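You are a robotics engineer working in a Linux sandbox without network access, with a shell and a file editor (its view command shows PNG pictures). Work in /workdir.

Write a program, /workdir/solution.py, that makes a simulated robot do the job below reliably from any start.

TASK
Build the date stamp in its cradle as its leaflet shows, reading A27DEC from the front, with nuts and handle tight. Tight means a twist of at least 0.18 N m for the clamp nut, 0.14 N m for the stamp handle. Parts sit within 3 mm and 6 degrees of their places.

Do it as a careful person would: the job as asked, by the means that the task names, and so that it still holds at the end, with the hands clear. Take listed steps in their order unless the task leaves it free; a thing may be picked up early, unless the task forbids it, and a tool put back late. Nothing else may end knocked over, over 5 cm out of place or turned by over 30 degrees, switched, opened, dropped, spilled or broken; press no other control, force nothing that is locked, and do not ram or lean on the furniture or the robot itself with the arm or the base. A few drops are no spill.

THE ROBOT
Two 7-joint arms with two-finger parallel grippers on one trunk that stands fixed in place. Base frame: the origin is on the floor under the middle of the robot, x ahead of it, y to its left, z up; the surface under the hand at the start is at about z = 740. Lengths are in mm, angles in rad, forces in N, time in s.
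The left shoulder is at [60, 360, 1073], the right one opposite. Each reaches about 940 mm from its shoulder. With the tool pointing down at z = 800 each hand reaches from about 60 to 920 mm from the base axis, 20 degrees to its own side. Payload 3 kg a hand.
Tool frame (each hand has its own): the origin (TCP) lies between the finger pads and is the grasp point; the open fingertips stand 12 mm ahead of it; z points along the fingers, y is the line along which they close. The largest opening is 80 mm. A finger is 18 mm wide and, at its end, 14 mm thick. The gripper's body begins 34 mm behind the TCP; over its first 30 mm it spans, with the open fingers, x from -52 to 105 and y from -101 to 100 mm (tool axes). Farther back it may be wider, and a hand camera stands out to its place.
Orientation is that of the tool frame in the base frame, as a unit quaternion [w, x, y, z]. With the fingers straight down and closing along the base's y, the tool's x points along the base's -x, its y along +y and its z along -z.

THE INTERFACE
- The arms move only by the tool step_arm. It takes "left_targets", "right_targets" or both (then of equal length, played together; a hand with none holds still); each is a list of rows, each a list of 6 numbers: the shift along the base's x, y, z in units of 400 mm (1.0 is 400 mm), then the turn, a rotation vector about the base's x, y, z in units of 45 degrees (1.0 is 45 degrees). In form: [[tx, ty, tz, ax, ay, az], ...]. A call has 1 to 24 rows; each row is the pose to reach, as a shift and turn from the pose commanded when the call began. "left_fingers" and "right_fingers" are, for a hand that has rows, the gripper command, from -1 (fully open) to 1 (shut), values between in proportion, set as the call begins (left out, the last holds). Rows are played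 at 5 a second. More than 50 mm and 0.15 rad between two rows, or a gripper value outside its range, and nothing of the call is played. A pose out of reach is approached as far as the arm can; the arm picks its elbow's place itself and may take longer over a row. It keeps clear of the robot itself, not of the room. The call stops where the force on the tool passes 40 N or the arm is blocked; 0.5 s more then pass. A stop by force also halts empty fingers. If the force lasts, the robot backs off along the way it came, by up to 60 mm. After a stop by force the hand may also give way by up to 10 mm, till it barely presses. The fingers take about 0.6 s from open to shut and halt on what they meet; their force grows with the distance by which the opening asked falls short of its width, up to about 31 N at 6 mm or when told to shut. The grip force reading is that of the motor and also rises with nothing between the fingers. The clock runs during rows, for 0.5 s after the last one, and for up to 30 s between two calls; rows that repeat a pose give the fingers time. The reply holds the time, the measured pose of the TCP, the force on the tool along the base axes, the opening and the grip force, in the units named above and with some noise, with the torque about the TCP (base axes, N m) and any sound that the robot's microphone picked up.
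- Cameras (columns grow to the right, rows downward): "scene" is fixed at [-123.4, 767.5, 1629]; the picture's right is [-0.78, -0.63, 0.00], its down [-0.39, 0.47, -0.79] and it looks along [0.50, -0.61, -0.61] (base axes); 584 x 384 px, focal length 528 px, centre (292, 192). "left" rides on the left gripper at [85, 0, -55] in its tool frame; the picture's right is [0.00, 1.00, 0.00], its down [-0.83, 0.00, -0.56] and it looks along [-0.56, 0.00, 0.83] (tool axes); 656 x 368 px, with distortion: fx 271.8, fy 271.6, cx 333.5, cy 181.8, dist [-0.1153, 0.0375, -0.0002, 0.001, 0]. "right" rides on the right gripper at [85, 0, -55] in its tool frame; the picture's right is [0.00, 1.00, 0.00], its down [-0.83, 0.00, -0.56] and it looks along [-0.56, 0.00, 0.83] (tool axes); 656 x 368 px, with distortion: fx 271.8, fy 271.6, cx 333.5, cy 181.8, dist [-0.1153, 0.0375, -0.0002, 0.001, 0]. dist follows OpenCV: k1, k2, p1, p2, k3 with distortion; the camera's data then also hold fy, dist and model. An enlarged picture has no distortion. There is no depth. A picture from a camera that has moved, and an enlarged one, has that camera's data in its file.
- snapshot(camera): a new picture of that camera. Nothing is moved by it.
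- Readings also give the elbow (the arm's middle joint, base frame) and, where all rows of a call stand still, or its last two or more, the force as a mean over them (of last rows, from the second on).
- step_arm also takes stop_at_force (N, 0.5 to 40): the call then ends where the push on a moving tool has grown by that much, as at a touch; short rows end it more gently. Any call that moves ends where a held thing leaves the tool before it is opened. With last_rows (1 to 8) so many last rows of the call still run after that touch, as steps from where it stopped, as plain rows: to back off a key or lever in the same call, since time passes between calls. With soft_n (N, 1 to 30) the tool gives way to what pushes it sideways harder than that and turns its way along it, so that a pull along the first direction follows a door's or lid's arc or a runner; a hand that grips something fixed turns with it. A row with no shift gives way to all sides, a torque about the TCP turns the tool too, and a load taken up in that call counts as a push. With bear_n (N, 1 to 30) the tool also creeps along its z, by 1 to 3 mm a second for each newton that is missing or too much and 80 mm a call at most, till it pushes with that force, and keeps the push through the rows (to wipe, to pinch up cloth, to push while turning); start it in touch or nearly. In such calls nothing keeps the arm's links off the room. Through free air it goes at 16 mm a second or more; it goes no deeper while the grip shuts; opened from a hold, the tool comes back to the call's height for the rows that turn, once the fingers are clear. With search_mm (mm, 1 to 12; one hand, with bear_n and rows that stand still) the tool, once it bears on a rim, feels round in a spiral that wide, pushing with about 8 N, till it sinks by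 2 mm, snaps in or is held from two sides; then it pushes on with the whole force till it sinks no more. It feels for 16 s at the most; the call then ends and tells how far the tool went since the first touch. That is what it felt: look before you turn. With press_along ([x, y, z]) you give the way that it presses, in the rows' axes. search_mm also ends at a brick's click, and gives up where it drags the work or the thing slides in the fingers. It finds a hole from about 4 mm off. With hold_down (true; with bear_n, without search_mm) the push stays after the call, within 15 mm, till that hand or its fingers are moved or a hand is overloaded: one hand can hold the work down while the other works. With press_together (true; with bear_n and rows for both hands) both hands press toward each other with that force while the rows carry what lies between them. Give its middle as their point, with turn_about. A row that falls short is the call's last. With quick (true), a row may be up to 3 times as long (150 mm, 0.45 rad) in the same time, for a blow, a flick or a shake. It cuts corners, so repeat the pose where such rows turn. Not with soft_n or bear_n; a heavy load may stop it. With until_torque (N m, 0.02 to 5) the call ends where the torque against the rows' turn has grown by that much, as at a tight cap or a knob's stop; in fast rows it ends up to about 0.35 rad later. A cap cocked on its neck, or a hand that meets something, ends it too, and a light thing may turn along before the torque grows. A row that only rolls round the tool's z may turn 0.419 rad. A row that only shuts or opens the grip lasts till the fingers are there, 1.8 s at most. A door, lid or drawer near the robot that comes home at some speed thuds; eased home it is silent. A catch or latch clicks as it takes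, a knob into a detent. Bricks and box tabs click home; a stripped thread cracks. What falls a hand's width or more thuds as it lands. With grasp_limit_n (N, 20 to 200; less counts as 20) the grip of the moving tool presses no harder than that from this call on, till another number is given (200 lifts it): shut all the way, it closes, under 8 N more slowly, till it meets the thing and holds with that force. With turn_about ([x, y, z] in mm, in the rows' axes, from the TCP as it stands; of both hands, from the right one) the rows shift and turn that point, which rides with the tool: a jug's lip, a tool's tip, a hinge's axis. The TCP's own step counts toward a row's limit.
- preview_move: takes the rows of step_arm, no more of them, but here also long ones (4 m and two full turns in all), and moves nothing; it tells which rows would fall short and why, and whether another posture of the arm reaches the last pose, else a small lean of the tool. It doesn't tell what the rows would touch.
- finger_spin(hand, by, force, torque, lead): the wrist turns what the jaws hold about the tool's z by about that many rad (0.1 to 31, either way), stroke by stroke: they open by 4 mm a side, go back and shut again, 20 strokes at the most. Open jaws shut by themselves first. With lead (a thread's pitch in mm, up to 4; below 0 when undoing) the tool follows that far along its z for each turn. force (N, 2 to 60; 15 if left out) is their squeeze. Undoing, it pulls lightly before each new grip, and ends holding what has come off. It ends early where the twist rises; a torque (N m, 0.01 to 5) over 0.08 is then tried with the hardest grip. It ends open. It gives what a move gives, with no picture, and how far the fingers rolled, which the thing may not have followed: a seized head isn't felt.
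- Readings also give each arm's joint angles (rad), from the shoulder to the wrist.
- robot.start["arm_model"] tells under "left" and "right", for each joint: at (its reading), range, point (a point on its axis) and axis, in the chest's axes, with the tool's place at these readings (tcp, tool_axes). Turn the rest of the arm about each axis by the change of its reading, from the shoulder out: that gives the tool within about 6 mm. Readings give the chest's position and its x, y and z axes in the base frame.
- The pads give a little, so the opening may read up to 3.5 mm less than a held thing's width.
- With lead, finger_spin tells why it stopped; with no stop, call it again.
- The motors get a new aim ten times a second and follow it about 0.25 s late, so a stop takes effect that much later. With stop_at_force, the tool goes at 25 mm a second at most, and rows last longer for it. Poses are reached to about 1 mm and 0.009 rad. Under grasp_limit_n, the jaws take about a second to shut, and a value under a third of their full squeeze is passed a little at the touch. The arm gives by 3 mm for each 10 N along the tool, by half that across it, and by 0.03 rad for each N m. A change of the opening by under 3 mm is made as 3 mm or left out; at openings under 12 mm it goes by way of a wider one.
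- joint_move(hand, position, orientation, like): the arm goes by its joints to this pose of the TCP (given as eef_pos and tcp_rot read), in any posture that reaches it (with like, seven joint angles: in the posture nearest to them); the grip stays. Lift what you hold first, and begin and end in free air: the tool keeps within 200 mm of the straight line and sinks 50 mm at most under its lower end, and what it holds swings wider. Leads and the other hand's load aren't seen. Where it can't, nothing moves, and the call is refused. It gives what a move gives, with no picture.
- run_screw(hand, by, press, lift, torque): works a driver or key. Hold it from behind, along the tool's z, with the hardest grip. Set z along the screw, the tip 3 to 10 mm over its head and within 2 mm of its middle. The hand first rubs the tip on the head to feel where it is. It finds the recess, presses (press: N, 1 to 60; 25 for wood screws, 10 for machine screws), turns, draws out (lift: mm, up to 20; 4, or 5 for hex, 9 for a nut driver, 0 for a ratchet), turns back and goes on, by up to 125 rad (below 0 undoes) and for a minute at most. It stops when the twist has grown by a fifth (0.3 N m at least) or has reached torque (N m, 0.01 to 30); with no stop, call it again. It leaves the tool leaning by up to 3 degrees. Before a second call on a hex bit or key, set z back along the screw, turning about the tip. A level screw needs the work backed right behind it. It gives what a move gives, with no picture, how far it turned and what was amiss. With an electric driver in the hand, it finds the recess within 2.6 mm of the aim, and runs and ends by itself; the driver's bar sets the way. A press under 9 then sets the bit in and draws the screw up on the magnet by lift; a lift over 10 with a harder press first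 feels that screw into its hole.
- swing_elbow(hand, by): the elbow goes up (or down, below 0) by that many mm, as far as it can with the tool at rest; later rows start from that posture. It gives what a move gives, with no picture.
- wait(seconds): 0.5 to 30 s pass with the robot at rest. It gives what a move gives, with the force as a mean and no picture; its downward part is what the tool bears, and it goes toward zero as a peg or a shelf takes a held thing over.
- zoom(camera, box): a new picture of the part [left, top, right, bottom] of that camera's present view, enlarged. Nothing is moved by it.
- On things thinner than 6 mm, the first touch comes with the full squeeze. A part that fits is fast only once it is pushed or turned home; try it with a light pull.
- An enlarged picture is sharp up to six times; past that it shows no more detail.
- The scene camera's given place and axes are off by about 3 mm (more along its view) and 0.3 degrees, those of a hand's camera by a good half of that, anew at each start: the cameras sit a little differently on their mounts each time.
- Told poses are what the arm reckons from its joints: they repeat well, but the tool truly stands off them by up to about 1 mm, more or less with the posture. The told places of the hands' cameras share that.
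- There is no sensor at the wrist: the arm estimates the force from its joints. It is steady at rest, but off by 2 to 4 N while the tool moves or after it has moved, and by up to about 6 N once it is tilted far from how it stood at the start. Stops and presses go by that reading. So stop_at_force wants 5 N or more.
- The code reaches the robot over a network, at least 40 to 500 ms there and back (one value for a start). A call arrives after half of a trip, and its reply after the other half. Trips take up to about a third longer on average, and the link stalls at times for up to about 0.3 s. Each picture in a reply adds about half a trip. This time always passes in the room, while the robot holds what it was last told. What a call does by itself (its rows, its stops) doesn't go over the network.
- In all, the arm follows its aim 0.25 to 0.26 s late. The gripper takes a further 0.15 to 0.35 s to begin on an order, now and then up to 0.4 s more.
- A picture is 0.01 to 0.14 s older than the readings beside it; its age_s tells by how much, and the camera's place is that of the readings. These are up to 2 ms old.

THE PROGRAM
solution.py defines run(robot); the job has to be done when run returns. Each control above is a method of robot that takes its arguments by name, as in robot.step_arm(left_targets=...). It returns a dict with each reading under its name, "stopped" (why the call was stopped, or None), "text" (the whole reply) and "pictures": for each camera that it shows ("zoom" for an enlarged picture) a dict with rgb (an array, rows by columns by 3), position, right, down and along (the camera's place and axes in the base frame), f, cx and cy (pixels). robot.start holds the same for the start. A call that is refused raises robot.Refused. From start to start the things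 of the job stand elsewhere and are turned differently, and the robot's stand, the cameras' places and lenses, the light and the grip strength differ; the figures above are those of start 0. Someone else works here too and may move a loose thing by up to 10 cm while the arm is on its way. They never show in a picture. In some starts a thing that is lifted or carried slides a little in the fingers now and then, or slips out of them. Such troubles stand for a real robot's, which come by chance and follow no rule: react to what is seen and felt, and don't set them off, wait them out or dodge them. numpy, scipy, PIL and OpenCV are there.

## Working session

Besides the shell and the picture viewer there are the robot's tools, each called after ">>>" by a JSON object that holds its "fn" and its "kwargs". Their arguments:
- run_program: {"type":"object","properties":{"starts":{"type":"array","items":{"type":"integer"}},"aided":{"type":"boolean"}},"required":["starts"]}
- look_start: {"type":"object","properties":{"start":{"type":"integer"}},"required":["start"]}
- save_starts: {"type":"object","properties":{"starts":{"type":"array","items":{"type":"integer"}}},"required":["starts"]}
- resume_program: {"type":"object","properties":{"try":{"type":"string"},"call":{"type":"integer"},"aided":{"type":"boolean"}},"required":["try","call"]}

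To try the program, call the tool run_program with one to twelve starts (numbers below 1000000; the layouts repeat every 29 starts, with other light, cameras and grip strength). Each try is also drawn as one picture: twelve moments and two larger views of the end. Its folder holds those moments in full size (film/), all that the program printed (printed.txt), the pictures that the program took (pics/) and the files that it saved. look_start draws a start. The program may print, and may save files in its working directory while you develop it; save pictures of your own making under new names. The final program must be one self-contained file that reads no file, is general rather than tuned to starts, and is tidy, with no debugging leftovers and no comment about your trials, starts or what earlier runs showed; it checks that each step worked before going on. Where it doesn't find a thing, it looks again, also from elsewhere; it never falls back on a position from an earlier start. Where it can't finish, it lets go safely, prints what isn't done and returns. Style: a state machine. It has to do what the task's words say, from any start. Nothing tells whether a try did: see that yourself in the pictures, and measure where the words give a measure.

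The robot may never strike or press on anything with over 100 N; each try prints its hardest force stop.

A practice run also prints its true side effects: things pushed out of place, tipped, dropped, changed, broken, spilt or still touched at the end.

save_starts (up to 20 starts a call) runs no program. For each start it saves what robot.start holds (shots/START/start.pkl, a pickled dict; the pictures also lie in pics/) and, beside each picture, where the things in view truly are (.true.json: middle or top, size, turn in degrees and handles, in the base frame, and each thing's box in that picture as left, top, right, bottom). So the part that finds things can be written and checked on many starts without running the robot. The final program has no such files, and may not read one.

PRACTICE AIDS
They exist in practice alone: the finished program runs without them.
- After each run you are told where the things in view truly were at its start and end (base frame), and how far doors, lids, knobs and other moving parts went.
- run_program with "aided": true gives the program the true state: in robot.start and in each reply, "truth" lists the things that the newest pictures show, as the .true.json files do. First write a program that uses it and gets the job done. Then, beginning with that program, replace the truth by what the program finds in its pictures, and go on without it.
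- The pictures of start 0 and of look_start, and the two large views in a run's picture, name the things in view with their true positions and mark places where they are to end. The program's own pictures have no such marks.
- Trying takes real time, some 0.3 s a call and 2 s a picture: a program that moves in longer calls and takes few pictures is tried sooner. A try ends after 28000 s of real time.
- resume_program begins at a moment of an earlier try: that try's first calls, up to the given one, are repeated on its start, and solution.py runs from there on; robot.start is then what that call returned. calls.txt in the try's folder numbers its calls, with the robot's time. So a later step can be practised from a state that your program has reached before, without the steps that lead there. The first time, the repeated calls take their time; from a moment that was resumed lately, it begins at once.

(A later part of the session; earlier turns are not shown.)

```bash
cd /workdir && ls && ls dev src && cat src/g_job.py
```

```text
dev
pics
runs
shots
solution.py
src
start0
dev:
build.py
c1.py
c2.py
c3.py
c4.py
cal0.pkl
collect.py
dbg.py
drops.py
ed.py
env.py
ev.sh
final_v2.py
g1.py
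g2.py
g3.py
g4.py
g5.py
glyphs.pkl
h1.py
inject.py
inject2.py
inject3.py
k1.py
k2.py
k3.py
k4.py
lib0.py
m.png
m1.py
m2.png
m3.png
mc.py
mont.py
p0.py
p1.py
p1a.py
p2.py
p3.py
p4.py
p5.py
p6.py
p7.py
p8.py
p_drag.py
p_drop.py
p_elbow.py
p_ik.py
p_ref.py
pl1.py
pl2.py
pl3.py
pl4.py
pz.py
q1.py
q2.py
q3.py
q4.py
q5.py
r1.py
rp.py
src_v2
surv0.pkl
surv1.pkl
sv.py
t1.py
t10.py
t11.py
t114.py
t12.py
t13.py
t14.py
t2.py
t3.py
t4.py
t5.py
t52.py
t59.py
t6.py
t63.py
t7.py
t8.py
t9.py
t95.py
t96.py
t97.py
truth.py
vis0.py
w1.py
w134.pkl
w2.py
w3.py

src:
a_geometry.py
b_models.py
c_fitting.py
d_arm.py
e_world.py
f_planning.py
g_job.py
# ---------------------------------------------------------------------------
# The job
# ---------------------------------------------------------------------------

HOVER = 55.0          # height from which a part is seen last before it is taken
TOUCH_N = 8
MOST_TRIES = 20       # for one step of the leaflet
STROKE = 4.2          # how far the wrist rolls at one go, well inside its range
NEARLY_HOME = 2.0     # height under which a nut or the handle counts as run down


class State(enum.Enum):
    PREPARE = enum.auto()
    SURVEY = enum.auto()
    CHOOSE = enum.auto()
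    SEARCH = enum.auto()
    INSPECT = enum.auto()
    DRAG = enum.auto()
    PICK = enum.auto()
    CARRY = enum.auto()
    SET_DOWN = enum.auto()
    INSERT = enum.auto()
    VERIFY = enum.auto()
    GAUGE = enum.auto()
    SPIN = enum.auto()
    EASE = enum.auto()
    RECOVER = enum.auto()
    REVIEW = enum.auto()
    GIVE_UP = enum.auto()
    RELEASE = enum.auto()
    FINISH = enum.auto()


WINDING_UP = {State.GIVE_UP: State.RELEASE, State.RELEASE: State.FINISH, State.FINISH: None}


class Setback(Exception):
    """Something was seen or felt that was not as it should be."""


def expect(condition, otherwise):
    if not condition:
        raise Setback(otherwise)


class Seat:
    """Where a part belongs on its base.

    The two first meet at entry over that place; a threaded part can be lowered as far as lands.
    """

    def __init__(self, name, kind, base=None, offset=(0, 0, 0), entry=0, glyph=None,
                 lands=0, pitch=0, twist=0):
        self.name, self.kind, self.glyph = name, kind, glyph
        self.base, self.offset, self.entry = base, shift(offset), entry
        self.lands, self.pitch, self.twist = lands, pitch, twist
        self.part, self.mate, self.hitches = None, self, 0

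    @property
    def pose(self):
        return (self.base.part or self.base).pose @ self.offset

    @property
    def height(self):
        """How far its part still has to go down."""
        return self.part.pose[2, 3] - self.pose[2, 3]


class Step:
    def __init__(self, verb, seat):
        self.verb, self.seat = verb, seat
        self.done, self.tries = False, 0


def leaflet_steps(cradle):
    """The leaflet's steps. The nuts are tightened in turns, or the cover would tip."""
    frame = Seat('type frame', FRAME_KIND, cradle, (0, 0, POCKET_Z), 10)
    types = [Seat(f'type {glyph}', TYPE_KINDS[GLYPHS[glyph][0]], frame, slot,
                  FRAME_HEIGHT - TYPE_Z, glyph) for slot, glyph in zip(SLOTS, TEXT)]
    cover = Seat('clear cover', COVER_KIND, frame, (0, 0, COVER_Z), FRAME_STUD_TOP - COVER_Z)
    nuts = [Seat(f'{side} clamp nut', NUT_KIND, frame, (x, 0, NUT_Z), FRAME_STUD_TOP - NUT_Z,
                 lands=7.3, pitch=1.25, twist=0.18)
            for side, x in (('right', STUD_X), ('left', -STUD_X))]
    nuts[1].mate, nuts[0].mate = nuts
    handle = Seat('stamp handle', HANDLE_KIND, cover, (0, 0, HANDLE_Z), COVER_STUD_TOP - HANDLE_Z,
                  lands=4.7, pitch=1.0, twist=0.14)
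    return [*(Step('fit', seat) for seat in (frame, *types, cover)),
            *(Step(verb, nut) for nut in nuts for verb in ('fit', 'run down')),
            Step('tighten', nuts[1]),
            *(Step(verb, handle) for verb in ('fit', 'run down', 'tighten'))]


class Job:
    """The state machine: each state is the method of its name, which returns the next state."""

    def __init__(self, robot):
        self.robot = robot
        self.arms = [Arm(robot, side) for side in ('left', 'right')]
        self.world = World()
        self.planner = Planner(self.world, self.arms)
        self.cradle = Seat('cradle', CRADLE_KIND)
        self.steps = leaflet_steps(self.cradle)
        self.seats = [step.seat for step in self.steps if step.verb == 'fit']
        self.step = self.steps[0]
        self.arm = self.arms[0]   # the one at work; the other waits at its home
        self.part = None          # the part in work
        self.grip = None          # how the arm has that part, while it does
        self.route = None         # the carry that is under way
        self.lost_at = None       # where a part went missing
        self.hiding_places = []   # where else to look for it
        self.cleared = []         # parts that were moved out of the way
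        self.eyes = []            # where the camera has looked from during this step
        self.surveys = 0
        self.tight = 0            # how many spins in a row have ended on the twist asked for

    def run(self):
        state = State.PREPARE
        while state:
            try:
                state = getattr(self, state.name.lower())()
            except (Setback, self.robot.Refused) as setback:
                print(f'{self.step.verb} the {self.step.seat.name}: {setback}')
                self.step.tries += 1
                self.planner.whim += 0.1
                state = WINDING_UP.get(
                    state, State.RECOVER if self.step.tries < MOST_TRIES else State.GIVE_UP)
        undone = [f'{step.verb} the {seat.name}' for step in self.steps if not step.done
                  for seat in (step.seat, step.seat.mate if step.verb == 'tighten' else step.seat)]
        print(f'Not done: {", ".join(dict.fromkeys(undone))}.' if undone else 'The stamp is built.')

    # ----- moving and looking

    def move(self, *waypoints, **options):
        stopped = self.arm.move(*waypoints, **options)
        expect(not stopped, stopped)

    def swing_to(self, tool):
        stopped = self.arm.swing_to(tool)
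        expect(not stopped, stopped)

    def feel_to(self, tool):
        """Go slowly to a pose or a touch; returns the height of the tool over that pose."""
        self.arm.move(tool, step=2.5, stop_at_force=TOUCH_N)
        return self.arm.tool[2, 3] - tool[2, 3]

    def reach_to(self, grasp):
        """Bring the open fingers down on either side of a part."""
        for tool in (withdrawn(grasp, 16), grasp):
            if self.feel_to(tool) > 2.5:
                self.planner.bumps.append(self.arm.tool)
                raise Setback('the fingers met something')

    def travel(self, target, opening=None):
        """Go to a pose, high enough to pass over everything on the way."""
        points = hand_points(max(self.arm.opening, opening or 0))
        if self.grip:
            points = np.vstack([points, apply(inverse(self.grip.pose), self.part.shape.points)])
        way = np.array([self.arm.tool, *self.arm.path([target], step=15)])
        swept = apply_each(way, points)
        relief = Relief(self.world, self.grip and self.part)
        from_walls = relief.from_walls(swept).min(1)
        if from_walls.min() < min(*from_walls[[0, -1]], 10) - 5:
            tight = way[from_walls.argmin()]
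            inward = shift(-45 * Y * np.sign(tight[1, 3]))
            for stage in (inward @ self.arm.tool, inward @ target):
                self.travel(stage, opening)
        room = np.minimum(relief.headroom(swept, 18), swept[..., 2].min(1) - TABLE_Z - LIFT)
        level = (way[:, 2, 3] - room).max() + CLEARANCE
        step = step_between(self.arm.tool, target)
        far = norm(step[:2]) > 60 or norm(step[3:]) > 0.3
        level += 15 * far
        if level > self.arm.tool[2, 3] + 2:
            self.move(at_least(self.arm.tool, level), step=25)
        over = at_least(target, level)
        if far:
            self.swing_to(over)
        self.move(over, target, step=30, opening=opening)

    def convey(self, target):
        """Go to a pose with a part, by a low way where there is one."""
        way = self.planner.low_way(self.part, self.arm, self.grip, target)
        if way is None:
            self.travel(target)
            return
        if way[0, 2, 3] > self.arm.tool[2, 3] + 2:
            self.move(way[0], step=25)
        for stage in way[1:]:
            self.swing_to(stage)
        self.move(target, step=15)

    def use(self, arm):
        if arm is not self.arm:
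            self.travel(self.arm.home)
            self.arm = arm

    def go_and_look(self, spot, distance, study=True):
        """Bring a camera over a spot from a fresh side, and take in what lies round it."""
        choice = self.planner.viewpoint(spot, distance, self.arm, self.eyes)
        expect(choice, 'no camera can be brought to see it')
        self.use(choice[0])
        self.travel(choice[1], WIDEST)
        wide = self.arm.look_around()
        self.eyes.append(wide.eye)
        if study:
            self.world.study([wide])
        return wide

    def view_of(self, thing, margin=8):
        return self.world.among(self.arm.look_at(thing.surroundings(margin)), thing)

    def sees_work(self):
        """Whether the frame is seen in its place; corrects the poses of all fitted parts."""
        frame = self.seats[0].part
        glyphs = ''.join(seat.glyph for seat in self.seats if seat.glyph and seat.part)
        pose, score = fit(frame_with(glyphs), frame.pose, [self.view_of(frame)],
                          freedom((1.2, 1.2, 1.2), (0, 0, 0.6)))
        correction = pose @ inverse(frame.pose)
        for seat in (self.cradle, *self.seats):
            if seat.part and score > 0.3:
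                seat.part.pose = correction @ seat.part.pose
        return score > 0.3

    def is_holding(self):
        return bool(self.grip) and -4 < self.arm.opening - self.grip.width < 2

    def measure_grip(self, wariness=0.0):
        """See how the part sits in the fingers; returns how far its corners have moved there."""
        expect(self.is_holding(), 'the part has slipped out of the fingers')
        part, tool = self.part, self.arm.tool
        part.pose = tool @ inverse(self.grip.pose)
        before = part.corners
        pose, score = fit_held(part, tool, self.view_of(part, 12), wariness)
        expect(score > 0.3, 'the part is not seen clearly in the fingers')
        part.pose, self.grip = pose, self.grip._replace(pose=inverse(pose) @ tool)
        return norm(part.corners - before, axis=1).max()

    def open_fingers(self, opening):
        for _ in range(3):
            if self.arm.opening < opening - 2:
                self.arm.set_fingers(opening)

    def let_go(self):
        self.part.pose = self.arm.tool @ inverse(self.grip.pose)
        self.open_fingers(self.grip.opening)
        self.grip = None
        self.move(withdrawn(self.arm.tool, HOVER), step=15)

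    def candidate(self):
        """The loose part that suits the present step; a type whose character is unread may."""
        seat = self.step.seat
        parts = [part for part in self.world.all_of(seat.kind)
                 if not part.fixed and part.glyph in (seat.glyph, None)]
        return min(parts, default=None, key=lambda part: (
            part.glyph != seat.glyph, part is not self.part, norm(part.centre - seat.pose[:3, 3])))

    def in_the_way(self):
        """A part that lies on the cradle, or that the growing stamp would put out of reach."""
        later = [Thing(seat.kind, seat.pose) for seat in self.seats[:-1]]
        for part in self.world.things:
            if (part.kind.name in HOLDS and not part.fixed and part not in self.cleared
                    and part is not self.candidate() and part.glyph in (*TEXT, None)):
                points = abs(apply(inverse(self.cradle.part.pose) @ part.pose, part.shape.points))
                distance = (points[:, :2] - CRADLE.corners.max(0)[:2]).max(1).min()
                if distance < 0 or (distance < 110 and not self.seats[0].part
                                    and self.planner.hemmed_in(part, later)):
                    return part
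        return None

    def goal(self):
        """Where the part in work is to go; None if it is only to be stood up or moved aside."""
        seat = self.step.seat
        wanted = self.part is self.candidate() and self.part.glyph == seat.glyph
        return seat.pose if wanted and self.lost_at is None else None

    def note_hitch(self, seat):
        """At every third hitch the part is put aside, and the seat is searched for a stray one."""
        seat.hitches += 1
        if seat.hitches % 3 == 0:
            self.lost_at = seat.pose[:3, 3]
            self.world.things = [thing for thing in self.world.things
                                 if thing.fixed or thing is self.part or thing.score > 0.45]

    def reopen(self, seat):
        """Take note that a part is not in its seat after all."""
        self.lost_at = seat.part.centre
        self.world.things.remove(seat.part)
        seat.part = None
        for step in self.steps:
            step.done &= step.seat is not seat

    def seen_on(self, seat, part):
        """Whether a part is seen on a seat, or on the thread over it; takes note of its pose."""
        shape = part.shape
        free, starts = freedom((0.8, 0.8, 1.5), (0.8, 0.4, 1), part.pose), [part.pose]
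        if seat.kind is COVER_KIND:
            shape, free = COVER_STUD, freedom((1, 1, 0))   # the plate hardly shows over the frame
        elif seat.pitch:
            free = freedom((0.8, 0.8, 2), (0.6, 0.6, 8))
            starts.append(part.pose @ turn(Z * 15 * DEG))
        view = self.world.among(self.arm.look_at(apply(part.pose, shape.bounds(8))), part)
        pose, score = max((fit(shape, start, [view], free) for start in starts),
                          key=lambda found: found[1])
        miss = step_between(seat.pose, pose)
        askew = np.arccos(min(pose[2, 2], 1)) if seat.pitch else norm(miss[3:])
        in_place = norm(miss[:2]) < 2.2 and -2.5 < miss[2] < seat.lands + 2.5
        if score < 0.3 or not in_place or askew > 5 * DEG:
            return False
        part.pose = seat.pose if seat.glyph else pose
        return True

    def check_seat(self, seat):
        """Make sure that a part sits where it should, looking from other sides if need be."""
        for again in range(3):
            if again:
                self.go_and_look(seat.part.centre, 170 + 0.6 * seat.kind.radius)
            in_sight = self.sees_work()
            if in_sight and self.seen_on(seat, seat.part):
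                return
        expect(in_sight or seat.kind is FRAME_KIND, 'the frame is not seen in its place')
        self.reopen(seat)
        raise Setback(f'the {seat.name} does not sit as it should')

    def has_fallen_home(self):
        """Whether the part in work has dropped right onto its thread; if so, it is left there."""
        part = self.part
        for seat in (self.step.seat, self.step.seat.mate):
            if (seat.pitch and seat.kind is part.kind and not seat.part
                    and norm((part.pose - seat.pose)[:2, 3]) < 5
                    and self.sees_work() and self.seen_on(seat, part)):
                seat.part, part.fixed = part, True
        return part.fixed

    def hover_over(self, part, way=1):
        """Bring open fingers over a part on its stud, wound back for a stroke; returns the grip."""
        grip = axial_grip(part.kind)
        tool = tool_pose(apply(part.pose, grip.pose[:3, 3]))
        self.use(min(self.arms, key=lambda arm: arm.strain(tool) + 0.3 * (arm is not self.arm)))
        tool = self.arm.rolled(tool, -way * STROKE / 2)
        self.travel(raised(tool, 45), grip.opening)
        return grip._replace(pose=tool)

    def screw(self, seat, drop, **options):
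        """Turn a part some way down its thread, or up; returns whether it became tight."""
        way, why = np.sign(drop), ''
        tool, _, opening, _ = self.hover_over(seat.part, way)
        self.reach_to(tool)
        angle = 2 * np.pi * drop / seat.pitch
        strokes = int(abs(angle) / STROKE) + 1
        for _ in range(strokes):
            self.move(tool)
            reply = self.arm.read(self.robot.finger_spin(
                hand=self.arm.side, by=float(angle / strokes), lead=float(way * seat.pitch),
                **options))
            self.open_fingers(opening)
            sunk = way * abs(reply['fingers rolled']) * seat.pitch / (2 * np.pi)
            tool, seat.part.pose = raised(tool, -sunk), raised(seat.part.pose, -sunk)
            why = reply['stopped'] or ''
            if why:
                break
        twists = [float(twist) for twist in re.findall(r'about ([\d.]+) N m', why)]
        return 'torque asked for' in why or max(twists, default=0) > 1.4 * seat.twist

    # ----- the states

    def prepare(self):
        for self.arm in self.arms:
            self.swing_to(self.arm.home)
            self.arm.set_fingers(WIDEST)
            if not self.arm.calibrate():
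                self.move(shift(200, -60 * self.arm.sign, 0) @ self.arm.home)
                self.arm.calibrate()
                self.move(self.arm.home)
        return State.SURVEY

    def survey(self):
        """Look over the whole table from above, each time from other places."""
        if self.world.table is not None:
            self.travel(self.arm.home)
        views, aside = [], (0, 60, 30)[self.surveys % 3]
        self.surveys += 1
        for self.arm in self.arms:
            own = []
            for x, y, tilt in ((490, 360, 21), (620, 360, 5), (620, 120, 5), (490, 120, 21)):
                eye = (x - aside / 2, self.arm.sign * (y - aside), 1140)
                tool = tool_pose(eye, 0, Y * (tilt - aside / 12) * DEG) @ shift(-MOUNT[:3, 3])
                self.move(tool, opening=WIDEST)
                own.append(self.arm.zoom(WIDE_FRAME))
            self.swing_to(self.arm.home)
            self.arm.table_tint = table_tint(own)
            views += [view.sort_colours(self.arm.table_tint) for view in own]
        if not self.world.things:
            self.world.map_table(views)
            expect(self.world.things, 'the leaflet is not seen')
        self.world.study(views)
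        if not self.cradle.part:
            expect(self.world.all_of(CRADLE_KIND), 'the cradle is not seen')
            cradle, = self.world.all_of(CRADLE_KIND)
            if cradle.pose[0, 1] < 0:
                cradle.pose = cradle.pose @ turn(Z * np.pi)
            self.go_and_look(cradle.centre, 230)
            cradle.pose, score = fit(CRADLE, cradle.pose, [self.view_of(cradle)],
                                     freedom((2.5, 2.5, 1.5), (0, 0, 1)))
            expect(score > 0.3, 'the cradle is not seen clearly')
            self.cradle.part = cradle
        return State.CHOOSE

    def choose(self):
        """Take up the first step that isn't done, and the part that has to be moved for it."""
        step = next((step for step in self.steps if not step.done), None)
        if step is None:
            return State.REVIEW
        if step is not self.step:
            self.step, self.eyes, self.hiding_places = step, [], []
            self.tight, self.planner.whim, self.planner.bumps = 0, 0.0, []
        step.tries += 0.5
        if step.tries > MOST_TRIES:
            return State.GIVE_UP
        if self.lost_at is not None:
            return State.SEARCH
        if step.verb != 'fit':
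            return State.GAUGE
        if step.seat.part:
            return State.VERIFY
        self.part = self.in_the_way() or self.candidate()
        if self.part:
            return State.INSPECT
        step.tries += 0.5
        if self.hiding_places:
            self.lost_at = self.hiding_places.pop(0)
            return State.SEARCH
        self.world.things = [thing for thing in self.world.things
                             if thing.fixed or thing.kind is not step.seat.kind]
        self.hiding_places = [thing.centre for thing in self.world.things
                              if thing.kind.colour in ('green', 'wood')]
        return State.SURVEY

    def search(self):
        """Look from three sides at the place where a part went missing."""
        spot, self.lost_at = np.r_[self.lost_at[:2], TABLE_Z + 10], None
        self.world.hunt([self.go_and_look(spot, 280, study=False) for _ in range(3)])
        return State.CHOOSE

    def inspect(self):
        """See from nearby how the part lies, and plan how to move it."""
        part = self.part
        closer = []
        for _ in range(2 if part.may_lean else 1):
            wide = self.go_and_look(part.centre, 160 + 0.6 * part.kind.radius)
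            closer.append(self.arm.look_at(part.surroundings(14)))
        if part not in self.world.things:
            if len(self.world.all_of(part.kind)) < part.kind.count:
                self.lost_at = part.centre
            return State.CHOOSE
        if not self.world.locate(part, wide, closer):
            self.world.things.remove(part)
            self.lost_at = part.centre
            return State.CHOOSE
        if self.has_fallen_home() or part is not (self.in_the_way() or self.candidate()):
            return State.CHOOSE
        expect(part.glyph or part.kind.name != 'type' or part.pose[2, 2] < 0.9,
               'its character cannot be read from here')
        self.route = self.planner.carry(part, self.goal())
        part.may_lean = True   # should it have to be seen again
        if part.stuck and not self.route:
            return State.DRAG
        part.stuck = not self.route
        expect(self.route, f'the {part.kind.name} cannot be taken as it lies')
        part.pose = self.route.start
        return State.PICK

    def drag(self):
        """With shut fingers on its top, draw a part out of a place where it cannot be gripped."""
        choice = self.planner.drag(self.part)
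        expect(choice, f'the {self.part.kind.name} cannot be reached')
        arm, tool, pull = choice
        self.use(arm)
        self.travel(raised(tool, 15), opening=0)
        expect(self.feel_to(raised(tool, -12)) > 2.5, 'the part was not felt where it was seen')
        arm.play([shift(share * pull) @ arm.tool for share in np.linspace(0, 1, 12)],
                 bear_n=TOUCH_N, press_along=[0, 0, -1])
        self.part.pose = shift(pull) @ self.part.pose
        self.move(raised(arm.tool, HOVER), step=15)
        return State.CHOOSE

    def pick(self):
        part, grip = self.part, self.route.grip
        self.use(self.route.arm)
        self.travel(raised(part.pose @ grip.pose, HOVER), grip.opening)
        tips = (2, 0.6) if part.kind is COVER_KIND else (0, 0)
        pose, score = fit(part.shape, part.pose, [self.view_of(part)],
                          np.vstack([freedom((1.3, 1.3, 1.2), (0, 0, 0.5 + 30 / part.kind.radius)),
                                     freedom((0, 0, 0), (*tips, 0), part.pose)]))
        expect(score > 0.65 * part.score and norm(step_between(part.pose, pose)[:3]) < 4,
               f'the {part.kind.name} is not as it was last seen')
        part.pose = pose
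        grasp = pose @ grip.pose
        self.reach_to(grasp)
        self.arm.set_fingers(0)
        self.grip = grip
        expect(self.is_holding(), 'the fingers did not close on the part as they should')
        self.move(raised(self.arm.tool, LIFT), step=10)
        self.measure_grip()
        return State.CARRY

    def carry(self):
        """Bring the part over its seat or a stopover, as suits the way that it is held."""
        self.route = self.planner.carry(self.part, self.goal(), (self.arm, self.grip))
        expect(self.route, 'there is no place to bring it as it is held')
        seat, end, gap = self.step.seat, self.route.end, 25
        if self.route.final:
            gap = seat.entry + 14
            if seat.pitch:   # keep the stud in sight, and the wrist free to start the thread
                roll = self.arm.posture(end @ self.grip.pose)[2]
                gap, end = gap + 16, end @ turn(Z * self.arm.sign * (ROLL_MIDDLE - roll))
        self.route = self.route._replace(end=end)
        self.convey(raised(end @ self.grip.pose, gap))
        if self.measure_grip(0.2 if self.part.kind is COVER_KIND else 0.04) > 1.5:
            self.step.tries += 0.5
            expect(self.step.tries < MOST_TRIES, 'the part keeps sliding in the fingers')
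            return State.CARRY
        return State.INSERT if self.route.final else State.SET_DOWN

    def set_down(self):
        height = self.feel_to(raised(self.route.end @ self.grip.pose, -2)) - 2
        expect(height < 4, 'the part met something before the table')
        self.let_go()
        self.part.settle(self.part.centre + Z)
        self.cleared.append(self.part)
        return State.CHOOSE

    def insert(self):
        """Lower the part onto its seat, feeling round for the way in if it catches."""
        seat, arm = self.step.seat, self.arm
        way_round = inverse(seat.pose) @ self.route.end
        expect(seat.kind is FRAME_KIND or self.sees_work(), 'the frame is not seen in its place')
        if seat.kind is HANDLE_KIND:
            expect(self.seen_on(seat.base, seat.base.part), 'its stud is not seen')
        landed = raised(seat.pose @ way_round, seat.lands)
        home = landed @ self.grip.pose
        self.feel_to(raised(home, seat.entry - seat.lands + 3))
        if self.feel_to(raised(home, -5)) > 7.5 and self.is_holding():
            arm.play([arm.tool] * 3, bear_n=TOUCH_N, search_mm=3, press_along=[0, 0, -1])
        expect(self.is_holding(), 'the part has slipped out of the fingers')
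        height = arm.tool[2, 3] - home[2, 3]
        expect(-6 < height < max(2.5, (seat.entry - seat.lands) / 3), 'it did not go home')
        if seat.pitch:
            arm.play([raised(landed, height) @ turn(-Z * angle) @ self.grip.pose
                      for angle in np.arange(0, 2, 0.13)], bear_n=5)
        self.let_go()
        seat.part, self.part.fixed = self.part, True
        self.part.pose = raised(seat.pose, seat.lands)
        return State.VERIFY

    def verify(self):
        self.check_seat(self.step.seat)
        self.step.done = True
        return State.CHOOSE

    def gauge(self):
        """See how far down its stud a nut or the handle is."""
        step, seat = self.step, self.step.seat
        self.hover_over(seat.part)
        self.check_seat(seat)
        if self.tight and seat.height > NEARLY_HOME:
            return State.EASE
        step.done = self.tight >= 3 if step.verb == 'tighten' else seat.height < NEARLY_HOME
        if step.done:
            return State.CHOOSE
        step.tries += 0.5
        return State.SPIN if step.tries < MOST_TRIES else State.GIVE_UP

    def spin(self):
        """Screw on; in tightening, each nut in turn goes only a little lower than its mate."""
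        step, seat = self.step, self.step.seat
        drop = seat.height - NEARLY_HOME + 0.6
        if step.verb == 'tighten':
            step.seat = seat.mate
            all_the_way = self.tight or seat.mate is seat
            drop = 3 if all_the_way else max(seat.height - seat.mate.height, 0) + 0.4
        self.tight = self.tight + 1 if self.screw(seat, drop, torque=1.7 * seat.twist) else 0
        return State.GAUGE

    def ease(self):
        """Undo the lower nut a little, since it may be levering the cover against the other."""
        seats = [seat for seat in (self.step.seat, self.step.seat.mate) if seat.part]
        self.tight = 0
        self.screw(min(seats, key=lambda seat: seat.height), -0.7, force=60)
        raise Setback('it was tight before it was down')

    def recover(self):
        """Get the hand clear, and go on from what it still holds."""
        if not self.cradle.part:
            return State.SURVEY
        if self.grip and not self.is_holding():
            self.lost_at = self.arm.tool[:3, 3]
            self.world.things.remove(self.part)
            self.arm.set_fingers(max(self.arm.opening, self.grip.width) + 2 * FINGER_GAP)
            self.grip = None
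        elif self.grip:
            self.note_hitch(self.step.seat)
        if self.arm.tool[2, 3] < TABLE_Z + 140:
            self.arm.move(withdrawn(self.arm.tool, 20), step=5)
        return State.CARRY if self.grip else State.CHOOSE

    def review(self):
        """Check once more that the frame is in its cradle, and that nuts and handle are down."""
        self.eyes = []
        self.go_and_look(self.seats[0].part.centre + 20 * Z, 220)
        for seat in self.seats:
            if seat.pitch:
                self.check_seat(seat)
        return State.FINISH

    def give_up(self):
        route = self.is_holding() and self.planner.carry(self.part, None, (self.arm, self.grip))
        if route:
            self.convey(raised(route.end @ self.grip.pose, 25))
        return State.RELEASE

    def release(self):
        if self.is_holding():
            self.feel_to(raised(self.arm.tool, TABLE_Z - self.arm.tool[2, 3]))
            self.let_go()
        self.grip = None
        return State.FINISH

    def finish(self):
        if self.world.table is not None:
            self.travel(self.arm.home)


def run(robot):
    Job(robot).run()
```

```bash
cd /workdir && cat src/f_planning.py
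```

```text
# ---------------------------------------------------------------------------
# Planning: which arm and which grip bring a part to its place, and by way of where
# ---------------------------------------------------------------------------

FINGER_GAP = 5.0   # between an open pad and the part, where there is room
LIFT = 40.0        # height of a carried part over the bare table
CLEARANCE = 12     # of the hand and its load over the things that they pass

# A line along which the fingers can close on a part: the height of its middle, its length,
# the turn that leads to it from the part's y, and the span of the hand's leans about it (degrees).
Hold = namedtuple('Hold', 'z width turn span gap cost', defaults=(0 * Z, 360, FINGER_GAP, 0))
Grip = namedtuple('Grip', 'pose width opening cost')     # pose: of the tool, in the part's frame
Carry = namedtuple('Carry', 'arm grip start end final')  # start, end: poses of the part

# The holds on each part, and how many turns about its z leave the part the same.
HOLDS = {
    'frame': ([Hold(8, 40), Hold(8, 16, 90 * X),
               Hold(12, 2 * SLOT_PITCH + 2.5, 90 * Z, gap=1.5, cost=1.5)], 2),
    'type': ([Hold(20, 24), Hold(20, 16, 90 * Z), Hold(20, 24, 180 * Z), Hold(20, 16, 270 * Z),
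              Hold(16, 32, 90 * X, cost=1), Hold(16, 32, -90 * X, cost=1)], 1),
    'cover': ([Hold(3, 36), Hold(3.5, 7, 90 * X), Hold(12.5, 6), Hold(12.5, 6, 90 * Z)], 2),
    'nut': ([Hold(12, 26), Hold(9, 18, 90 * X, 30, cost=1), Hold(9, 18, -90 * X, 30, cost=1)], 12),
    'handle': ([Hold(57, 33.5), Hold(36, 72, 90 * X, 10, gap=4, cost=1.5),
                Hold(36, 72, -90 * X, 10, gap=4, cost=1.5)], 24),
}

FROM_ABOVE = np.array([tool_pose((0, 0, 0), yaw * DEG, tilt * DEG) for yaw in range(0, 360, 30)
                       for tilt in (np.zeros(3), *ring(15, 0, 8), *ring(30, 0, 8))])


def gripper_points():
    """Points on the gripper's body, its camera and the wrist, in tool axes."""
    outline = [(-20, 75, -34), (20, 75, -34), (-18, 101, -41), (18, 101, -41), (-52, 55, -43),
               (85, 30, -39), (105, 45, -59)]
    body = skin(np.vstack([box((x,), (-y, y), (z, -110)) for x, y, z in outline]), 10)
    return np.vstack([body[body[:, 2] > -109], skin(lathe([(58, -100), (58, -270)], 12), 30)])


def finger_points(gap=FINGER_GAP):
    """Points on the space that the two fingers sweep as they close on a part of no width."""
    one = np.vstack([skin(box((-9, 9), (0.1, 14 + gap), (-6, 12)), 3.2),
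                     skin(np.vstack([box((-9, 9), (5, 16 + gap), (-6,)),
                                     box((-11.5, 11.5), (12, 28 + gap), (-30,))]), 7)])
    return np.vstack([one, one * [1, -1, 1]])


GRIPPER_POINTS, FINGER_POINTS = gripper_points(), finger_points()
FINGER_SIDES = np.sign(FINGER_POINTS[:, 1:2])


def hand_points(width, fingers=FINGER_POINTS):
    return np.vstack([GRIPPER_POINTS, fingers + np.sign(fingers) * Y * width / 2])


@functools.lru_cache(maxsize=None)
def grips_on(kind):
    """Every way to hold a part; it costs more the less the pads bear or the camera sees."""
    grips = []
    for z, width, line, span, gap, cost in HOLDS[kind.name][0]:
        pad = box(np.arange(-8, 9), (width / 2 - 0.8,), np.arange(-5.5, 11))
        hand = hand_points(width + 2, finger_points(gap - 1))
        for lean, depth in itertools.product(range(0, span, 10), range(0, 17, 2)):
            pose = shift(0, 0, z) @ turn(line * DEG) @ turn(Y * lean * DEG) @ raised(DOWN, depth)
            area = (kind.shape.clearance(apply(pose, pad)) < 0).sum()
            if area > min(60, 3 * width) and kind.shape.clearance(apply(pose, hand)).min() > 0.9:
                end_on = kind is HANDLE_KIND and pose[2, :3] @ unit(MOUNT[:3, 3]) > np.cos(22 * DEG)
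                grips.append(Grip(pose, width, width + 2 * gap, cost + 40 / area + 0.5 * end_on))
    return grips


def axial_grip(kind):
    upright = [grip for grip in grips_on(kind) if grip.pose[2, 2] < -0.999 and grip.pose[2, 3] > 15]
    return min(upright, key=lambda grip: grip.cost)


class Relief:
    """Heights of the things on the table, on a 1 mm grid."""

    CORNER, SIZE = np.array([0, -804]), np.array([1300, 1608])

    def __init__(self, world, without=None, besides=()):
        self.world = world
        heights = np.full(self.SIZE, TABLE_Z, np.float32)
        for thing in (*world.things, *besides):
            if thing is not without:
                low, high = thing.corners.min(0).astype(int), thing.corners.max(0) + 1
                floor = np.mgrid[low[0]:high[0], low[1]:high[1], TABLE_Z:TABLE_Z + 1]
                floor = floor.reshape(3, -1).T
                eye = apply(inverse(thing.pose), thing.centre * [1, 1, 0] + 5e5 * Z)
                tops = 5e5 - thing.shape.cast(eye, unit(apply(inverse(thing.pose), floor) - eye))[0]
                cells = self.cells(floor)
                heights.flat[cells] = np.maximum(heights.flat[cells], tops)
        self.widened = {0: heights}

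    def cells(self, points):
        x, y = (np.clip(np.int32(points[..., k] + (0.5 - self.CORNER[k])), 0, self.SIZE[k] - 1)
                for k in (0, 1))
        return x * self.SIZE[1] + y

    def headroom(self, points, margin):
        """How far a set of points is above whatever lies within a margin of it."""
        if margin not in self.widened:
            self.widened[margin] = ndimage.maximum_filter(self.widened[0], 2 * margin + 1)
        return (points[..., 2] - self.widened[margin].ravel()[self.cells(points)]).min(-1)

    def crowding(self, tools, widths, slack=0):
        """How near the hand comes to things at tool poses; infinite where it would touch."""
        spread = widths[:, None, None] / 2 * tools[:, None, :3, 1]
        fingers = apply_each(tools, FINGER_POINTS) + FINGER_SIDES * spread
        body = apply_each(tools, GRIPPER_POINTS)
        wrist = tools[:, :3, 3] - TOOL_LENGTH * tools[:, :3, 2]
        from_walls = np.minimum(self.from_walls(wrist) - 100, self.from_walls(body).min(-1))
        return (0.1 * ramp(self.headroom(fingers, 0 if slack else 1) + slack, 3, 0.5)
                + 0.4 * ramp(self.headroom(body, 6 - slack) + slack, 15, 3)
                + 0.3 * (self.headroom(fingers, 4) < -slack) + 0.3 * (self.headroom(body, 16) < 0)
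                + 0.5 * ramp(from_walls + slack, 40, 0))

    def from_walls(self, points):
        """Distance from the table's sides and back, beyond which the room may be in the way."""
        (_, right), (back, left) = self.world.table
        x, y = points[..., 0], points[..., 1]
        return np.min([y - right, left - y, back - x], axis=0)

    def free_spots(self):
        """Places on the table; first the roomy ones near the middle of the robot's reach."""
        heights = ndimage.maximum_filter(self.widened[0], 3)[::3, ::3]
        x, y = 3 * np.indices(heights.shape) + self.CORNER[:, None, None]
        spots = np.dstack([x, y, heights])
        bare = (heights == TABLE_Z) & (self.world.inland(spots) > 0)
        room = 3 * cv2.distanceTransform(np.uint8(bare), cv2.DIST_L2, 3)
        worth = (np.minimum(room, 80) + 0.5 * np.minimum(self.world.inland(spots), 120)
                 - 0.1 * abs(y) - 0.2 * np.maximum(abs(x - 560) - 80, 0))
        usable = (room > 30) & (self.from_walls(spots) > 160) & (x % 12 == 0) & (y % 12 == 0)
        return spots[usable][np.argsort(-worth[usable])]


class Planner:
    def __init__(self, world, arms):
        self.world, self.arms = world, arms
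        self.random = np.random.default_rng(0)
        self.whim = 0.0   # size of a random cost, so that a retry goes another way
        self.bumps = []   # tool poses at which the fingers have met something

    def efforts(self, relief, tools, widths, slack=0):
        """Cost of tool poses, for each arm along the last axis."""
        shape = tools.shape[:-2]
        tools, widths = tools.reshape(-1, 4, 4), np.broadcast_to(widths, shape).ravel()
        tilt, cant = np.arccos(np.clip(-tools[:, 2, 2], -1, 1)), abs(tools[:, 2, 1])
        costs = 0.4 * (tilt + ramp(tilt / DEG, 45, 62 + slack) + ramp(cant, 0, 0.55))
        bumped = sum((norm(((tools - bump) @ [0, 0, 10, 1])[:, :2], axis=1) < 4)
                     & (abs(tools[:, :3, 1] @ bump[:3, 1]) > 0.9) for bump in self.bumps)
        costs += 4 * ramp(bumped, 0, 1.5)
        costs = costs[:, None] + self.whim * self.random.random((len(tools), len(self.arms)))
        left = np.flatnonzero(costs[:, 0] < np.inf)
        for k, arm in enumerate(self.arms):
            elbow_room = relief.from_walls(arm.elbow(tools[left]))
            costs[left, k] += (0.7 * arm.strain(tools[left], 2 * slack)
                               + 0.4 * ramp(elbow_room + slack, 140, 90))
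        left = np.flatnonzero(costs.min(1) < np.inf)
        for some in np.array_split(left, len(left) // 200 + 1):
            costs[some] += relief.crowding(tools[some], widths[some], slack)[:, None]
        return costs.reshape(*shape, -1)

    def holding(self, relief, kind, poses, grips, slack=0):
        """Cost by pose, grip and arm of holding a part, and the turn about its z that is best."""
        angles = np.linspace(0, 2 * np.pi, HOLDS[kind.name][1], endpoint=False)
        held = np.array([[turn(Z * angle) @ grip.pose for grip in grips] for angle in angles])
        widths = [grip.width for grip in grips]
        costs = np.array([self.efforts(relief, pose @ held, widths, slack) for pose in poses])
        return costs.min(1), angles[costs.argmin(1)]

    def stopovers(self, relief, part, grip):
        """Poses on the table at which a part can be set down and taken anew, with their costs."""
        kind, tilt = part.kind, np.arccos(np.clip(part.pose[2, 2], -1, 1)) / DEG
        ways = [(np.eye(4), 1.0)]
        if grip:   # however it has turned in the fingers, an upright hand can put it down
            tilt = max(tilt, norm(tilt_of(grip.pose)) / DEG)
            ways.append((raised(kind.laid(attitude(DOWN @ inverse(grip.pose))), 2), 5.0))
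        if tilt > 45:
            ways += [(rest @ turn(Z * angle * DEG), 1.0) for rest in kind.rests[1:]
                     if rest[2, 2] > -0.5 or tilt > 135
                     for angle in range(0, 360 // HOLDS[kind.name][1], 180)]
            if kind.name in ('type', 'nut'):
                ways += [(kind.laid(turn(Y * side * tip * DEG)), 1.6) for side in (-1, 1)
                         for tip in (11, 112) if tip < tilt - 30]
            elif kind is not HANDLE_KIND:   # left leaning, it falls flat
                ways.append((kind.laid(turn(X * 58 * DEG)), 1.0))
        ways = [(turn(Z * yaw * DEG) @ way, cost) for way, cost in ways
                for yaw in range(0, 360 // (HOLDS[kind.name][1] if way[2, 2] == 1 else 1), 45)]
        points, taken = skin(kind.shape.bounds(), 12), set()
        for spot in relief.free_spots():
            if len(taken) < 7 and all(norm(spot - other) > 110 for other in taken):
                for way, cost in ways:
                    placed = spot + apply(way, points)
                    sunk = placed[:, 2].min() - TABLE_Z - 0.5
                    brink = ramp(self.world.inland(placed).min(), 110, 20)
                    if relief.headroom(placed, 12) > sunk and brink < np.inf:
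                        taken.add(tuple(spot))
                        cramped = relief.headroom(placed, 30) < sunk
                        yield shift(spot) @ way, cost + 1.5 * brink + 0.4 * cramped

    def hemmed_in(self, part, later):
        """Whether things that are to come later would make a part much harder to take."""
        now, then = (self.holding(Relief(self.world, part, besides), part.kind, [part.pose],
                                  grips_on(part.kind))[0].min() for besides in ((), later))
        return then > now + 0.4

    def carry(self, part, goal, held=None):
        """The first of the carries that bring a part to its goal, or else to stand free.

        held is the arm and the grip that have it already, if any do.
        """
        relief = Relief(self.world, part)
        ends = [] if goal is None else [(goal, 0.0)]
        cost, carry = self.cheapest(relief, part, ends, True, held)
        if cost > 1.5:
            ends += self.stopovers(relief, part, held and held[1])
            cost, carry = self.cheapest(relief, part, ends, goal is not None, held)
        return carry if carry or goal is None else self.carry(part, None, held)

    def cheapest(self, relief, part, ends, to_goal, held):
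        """Cost and first carry of the best way over (pose, toll) pairs; the goal comes first."""
        def placing(costs, grips):
            costs = costs.copy()
            if to_goal:
                costs[0] += np.array([[self.awkwardness(kind, grip)] for grip in grips])
            return costs

        if not ends:
            return np.inf, None
        kind, grips = part.kind, grips_on(part.kind)
        poses, tolls = map(np.array, zip(*ends))
        costs, turns = self.holding(relief, kind, [*poses, part.pose], grips)
        take, put = costs + [[grip.cost] for grip in grips], placing(costs[:-1], grips)
        arrived = np.arange(len(poses)) == 0 if to_goal else poses[:, 2, 2] > 0.5
        to_go = tolls + np.where(arrived, 0, 50 if held else np.inf)
        for _ in range(3):
            onward = (put + to_go[:, None, None]).min(0)
            to_go = np.minimum(to_go, tolls + (take[:-1] + onward).min((1, 2)))
        first, first_turns = take[-1], turns[-1]
        if held:
            grips = [held[1]]
            costs, turns = self.holding(relief, kind, poses, grips, slack=2)
            put = placing(costs, grips)
            first = np.array([[0 if arm is held[0] else np.inf for arm in self.arms]])
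            first_turns = np.zeros(first.shape)
        total = first + put + to_go[:, None, None]
        end, grip, arm = np.unravel_index(total.argmin(), total.shape)
        if total.min() == np.inf:
            return np.inf, None
        carry = Carry(self.arms[arm], grips[grip], part.pose @ turn(Z * first_turns[grip, arm]),
                      poses[end] @ turn(Z * turns[end, grip, arm]), to_goal and end == 0)
        return total.min(), carry

    @staticmethod
    def awkwardness(kind, grip):
        """Cost of fitting a part with a grip; what is screwed on must be held along its axis."""
        lean = norm(tilt_of(grip.pose)) / DEG
        if kind.name in ('nut', 'handle'):
            return 0 if lean < 2.5 and norm(inverse(grip.pose)[:2, 3]) < 1.5 else np.inf
        return ramp(lean, 0, 33) + ramp(abs(grip.pose[0, 3]), 15, 40)

    def low_way(self, part, arm, grip, target):
        """Stages of a carry that keep low and inland, so that a fall does the least harm."""
        relief = Relief(self.world, part)
        load = apply(inverse(grip.pose), part.shape.points)
        points = np.vstack([hand_points(grip.width), load])
        straight = np.array([arm.tool, *arm.path([target], step=50, angle=0.5)[:-1]])
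        arch = np.sin(np.pi * np.linspace(0, 1, len(straight)) ** 2)
        sway = int(20 * norm(straight[:, :2, 2], axis=1).max())   # a tilted hand strays on the way
        best, least = None, np.inf
        for bow in (np.zeros(3), *ring(30, 0, 8), *ring(60, 0, 8)):
            way = straight.copy()
            way[:, :3, 3] += np.outer(arch, bow)
            stages = apply_each(way, points)
            swept = np.linspace(stages[:-1], stages[1:], 9)
            lacking = CLEARANCE + sway - relief.headroom(swept, 9 + sway // 2).min(0)
            fall = apply_each(way, load)[..., 2].min(1) - TABLE_Z
            rise = np.max([np.r_[0, lacking], np.r_[lacking, 0], LIFT - fall], axis=0)
            way[:, 2, 3] += rise
            risk = ((fall + rise) / np.clip(self.world.inland(way[:, :3, 3]), 20, 200)) ** 2
            effort = self.efforts(relief, way, grip.width, slack=2)[:, self.arms.index(arm)]
            cost = np.mean(risk + 0.03 * np.minimum(effort, 30)) + 1e-4 * norm(bow)
            if cost < least and relief.from_walls(swept).min() > 0:
                best, least = way, cost
        return best

    def drag(self, part):
        """An arm, a pose with its shut fingers on a part, and a shift that draws that clear."""
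        relief, points = Relief(self.world, part), apply(part.pose, part.shape.points)

        def hindrance(pull):
            rubs = sum((relief.headroom(points + share * pull, margin) < -3) * (1 if margin else 3)
                       for share in (0.25, 0.5, 0.75, 1) for margin in (0, 6, 12, 18, 30))
            brink = ramp(self.world.inland(points + pull).min(), 110, 20)
            rolls = (part.kind.symmetry > 2) * norm(np.cross(pull, part.pose[:3, 2]))
            return rubs + brink + 0.5 * rolls + self.random.random()

        pulls = ring(45, 0, 16)
        top = part.centre - Z * Relief(self.world).headroom(part.centre[None], 4)
        tips = apply_each(FROM_ABOVE, box((-7, 7), (-14, 14), (12,)))
        lowest = [tip[tip[:, 2] < tip[:, 2].min() + 0.5].mean(0) for tip in tips]
        tools = np.array([shift(top - low) for low in lowest]) @ FROM_ABOVE
        shares = np.array([0, 0.5, 1]) - 0.11   # pressed behind its middle, it does not tip over
        ways = np.array([[shift(share * pull) @ tools for share in shares] for pull in pulls])
        costs = self.efforts(relief, ways, -2 * FINGER_GAP).sum(1)
        costs += np.reshape([hindrance(pull) for pull in pulls], (-1, 1, 1))
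        way, best, arm = np.unravel_index(costs.argmin(), costs.shape)
        return (self.arms[arm], ways[way, 0, best], pulls[way]) if costs.min() < np.inf else None

    def viewpoint(self, spot, distance, favoured, earlier):
        """An arm and a tool pose that give a clear view of a spot, away from earlier eyes."""
        aim = shift(-apply(MOUNT, (0, -0.12 * distance, distance)))
        tools, relief = shift(spot) @ FROM_ABOVE @ aim, Relief(self.world)
        eyes = (tools @ MOUNT)[:, :3, 3]
        sights = unit(eyes - spot)
        lines = spot + sights[:, None] * np.arange(40, distance, 4)[:, None]
        costs = (0.5 * (relief.headroom(lines, 16) < 0) + 0.1 * sights[:, 0]
                 + (np.arccos(sights[:, 2]) / (30 * DEG) - 1) ** 2)
        for eye in earlier:
            costs += 0.7 * np.maximum(1 - norm(eyes - eye, axis=1) / (0.7 * distance), 0)
        costs = (costs[:, None] + self.efforts(relief, shift(0, 0, -20) @ tools, WIDEST)
                 + [0 if arm is favoured else 0.15 for arm in self.arms])
        best, arm = np.unravel_index(costs.argmin(), costs.shape)
        return (self.arms[arm], tools[best]) if costs.min() < np.inf else None
```

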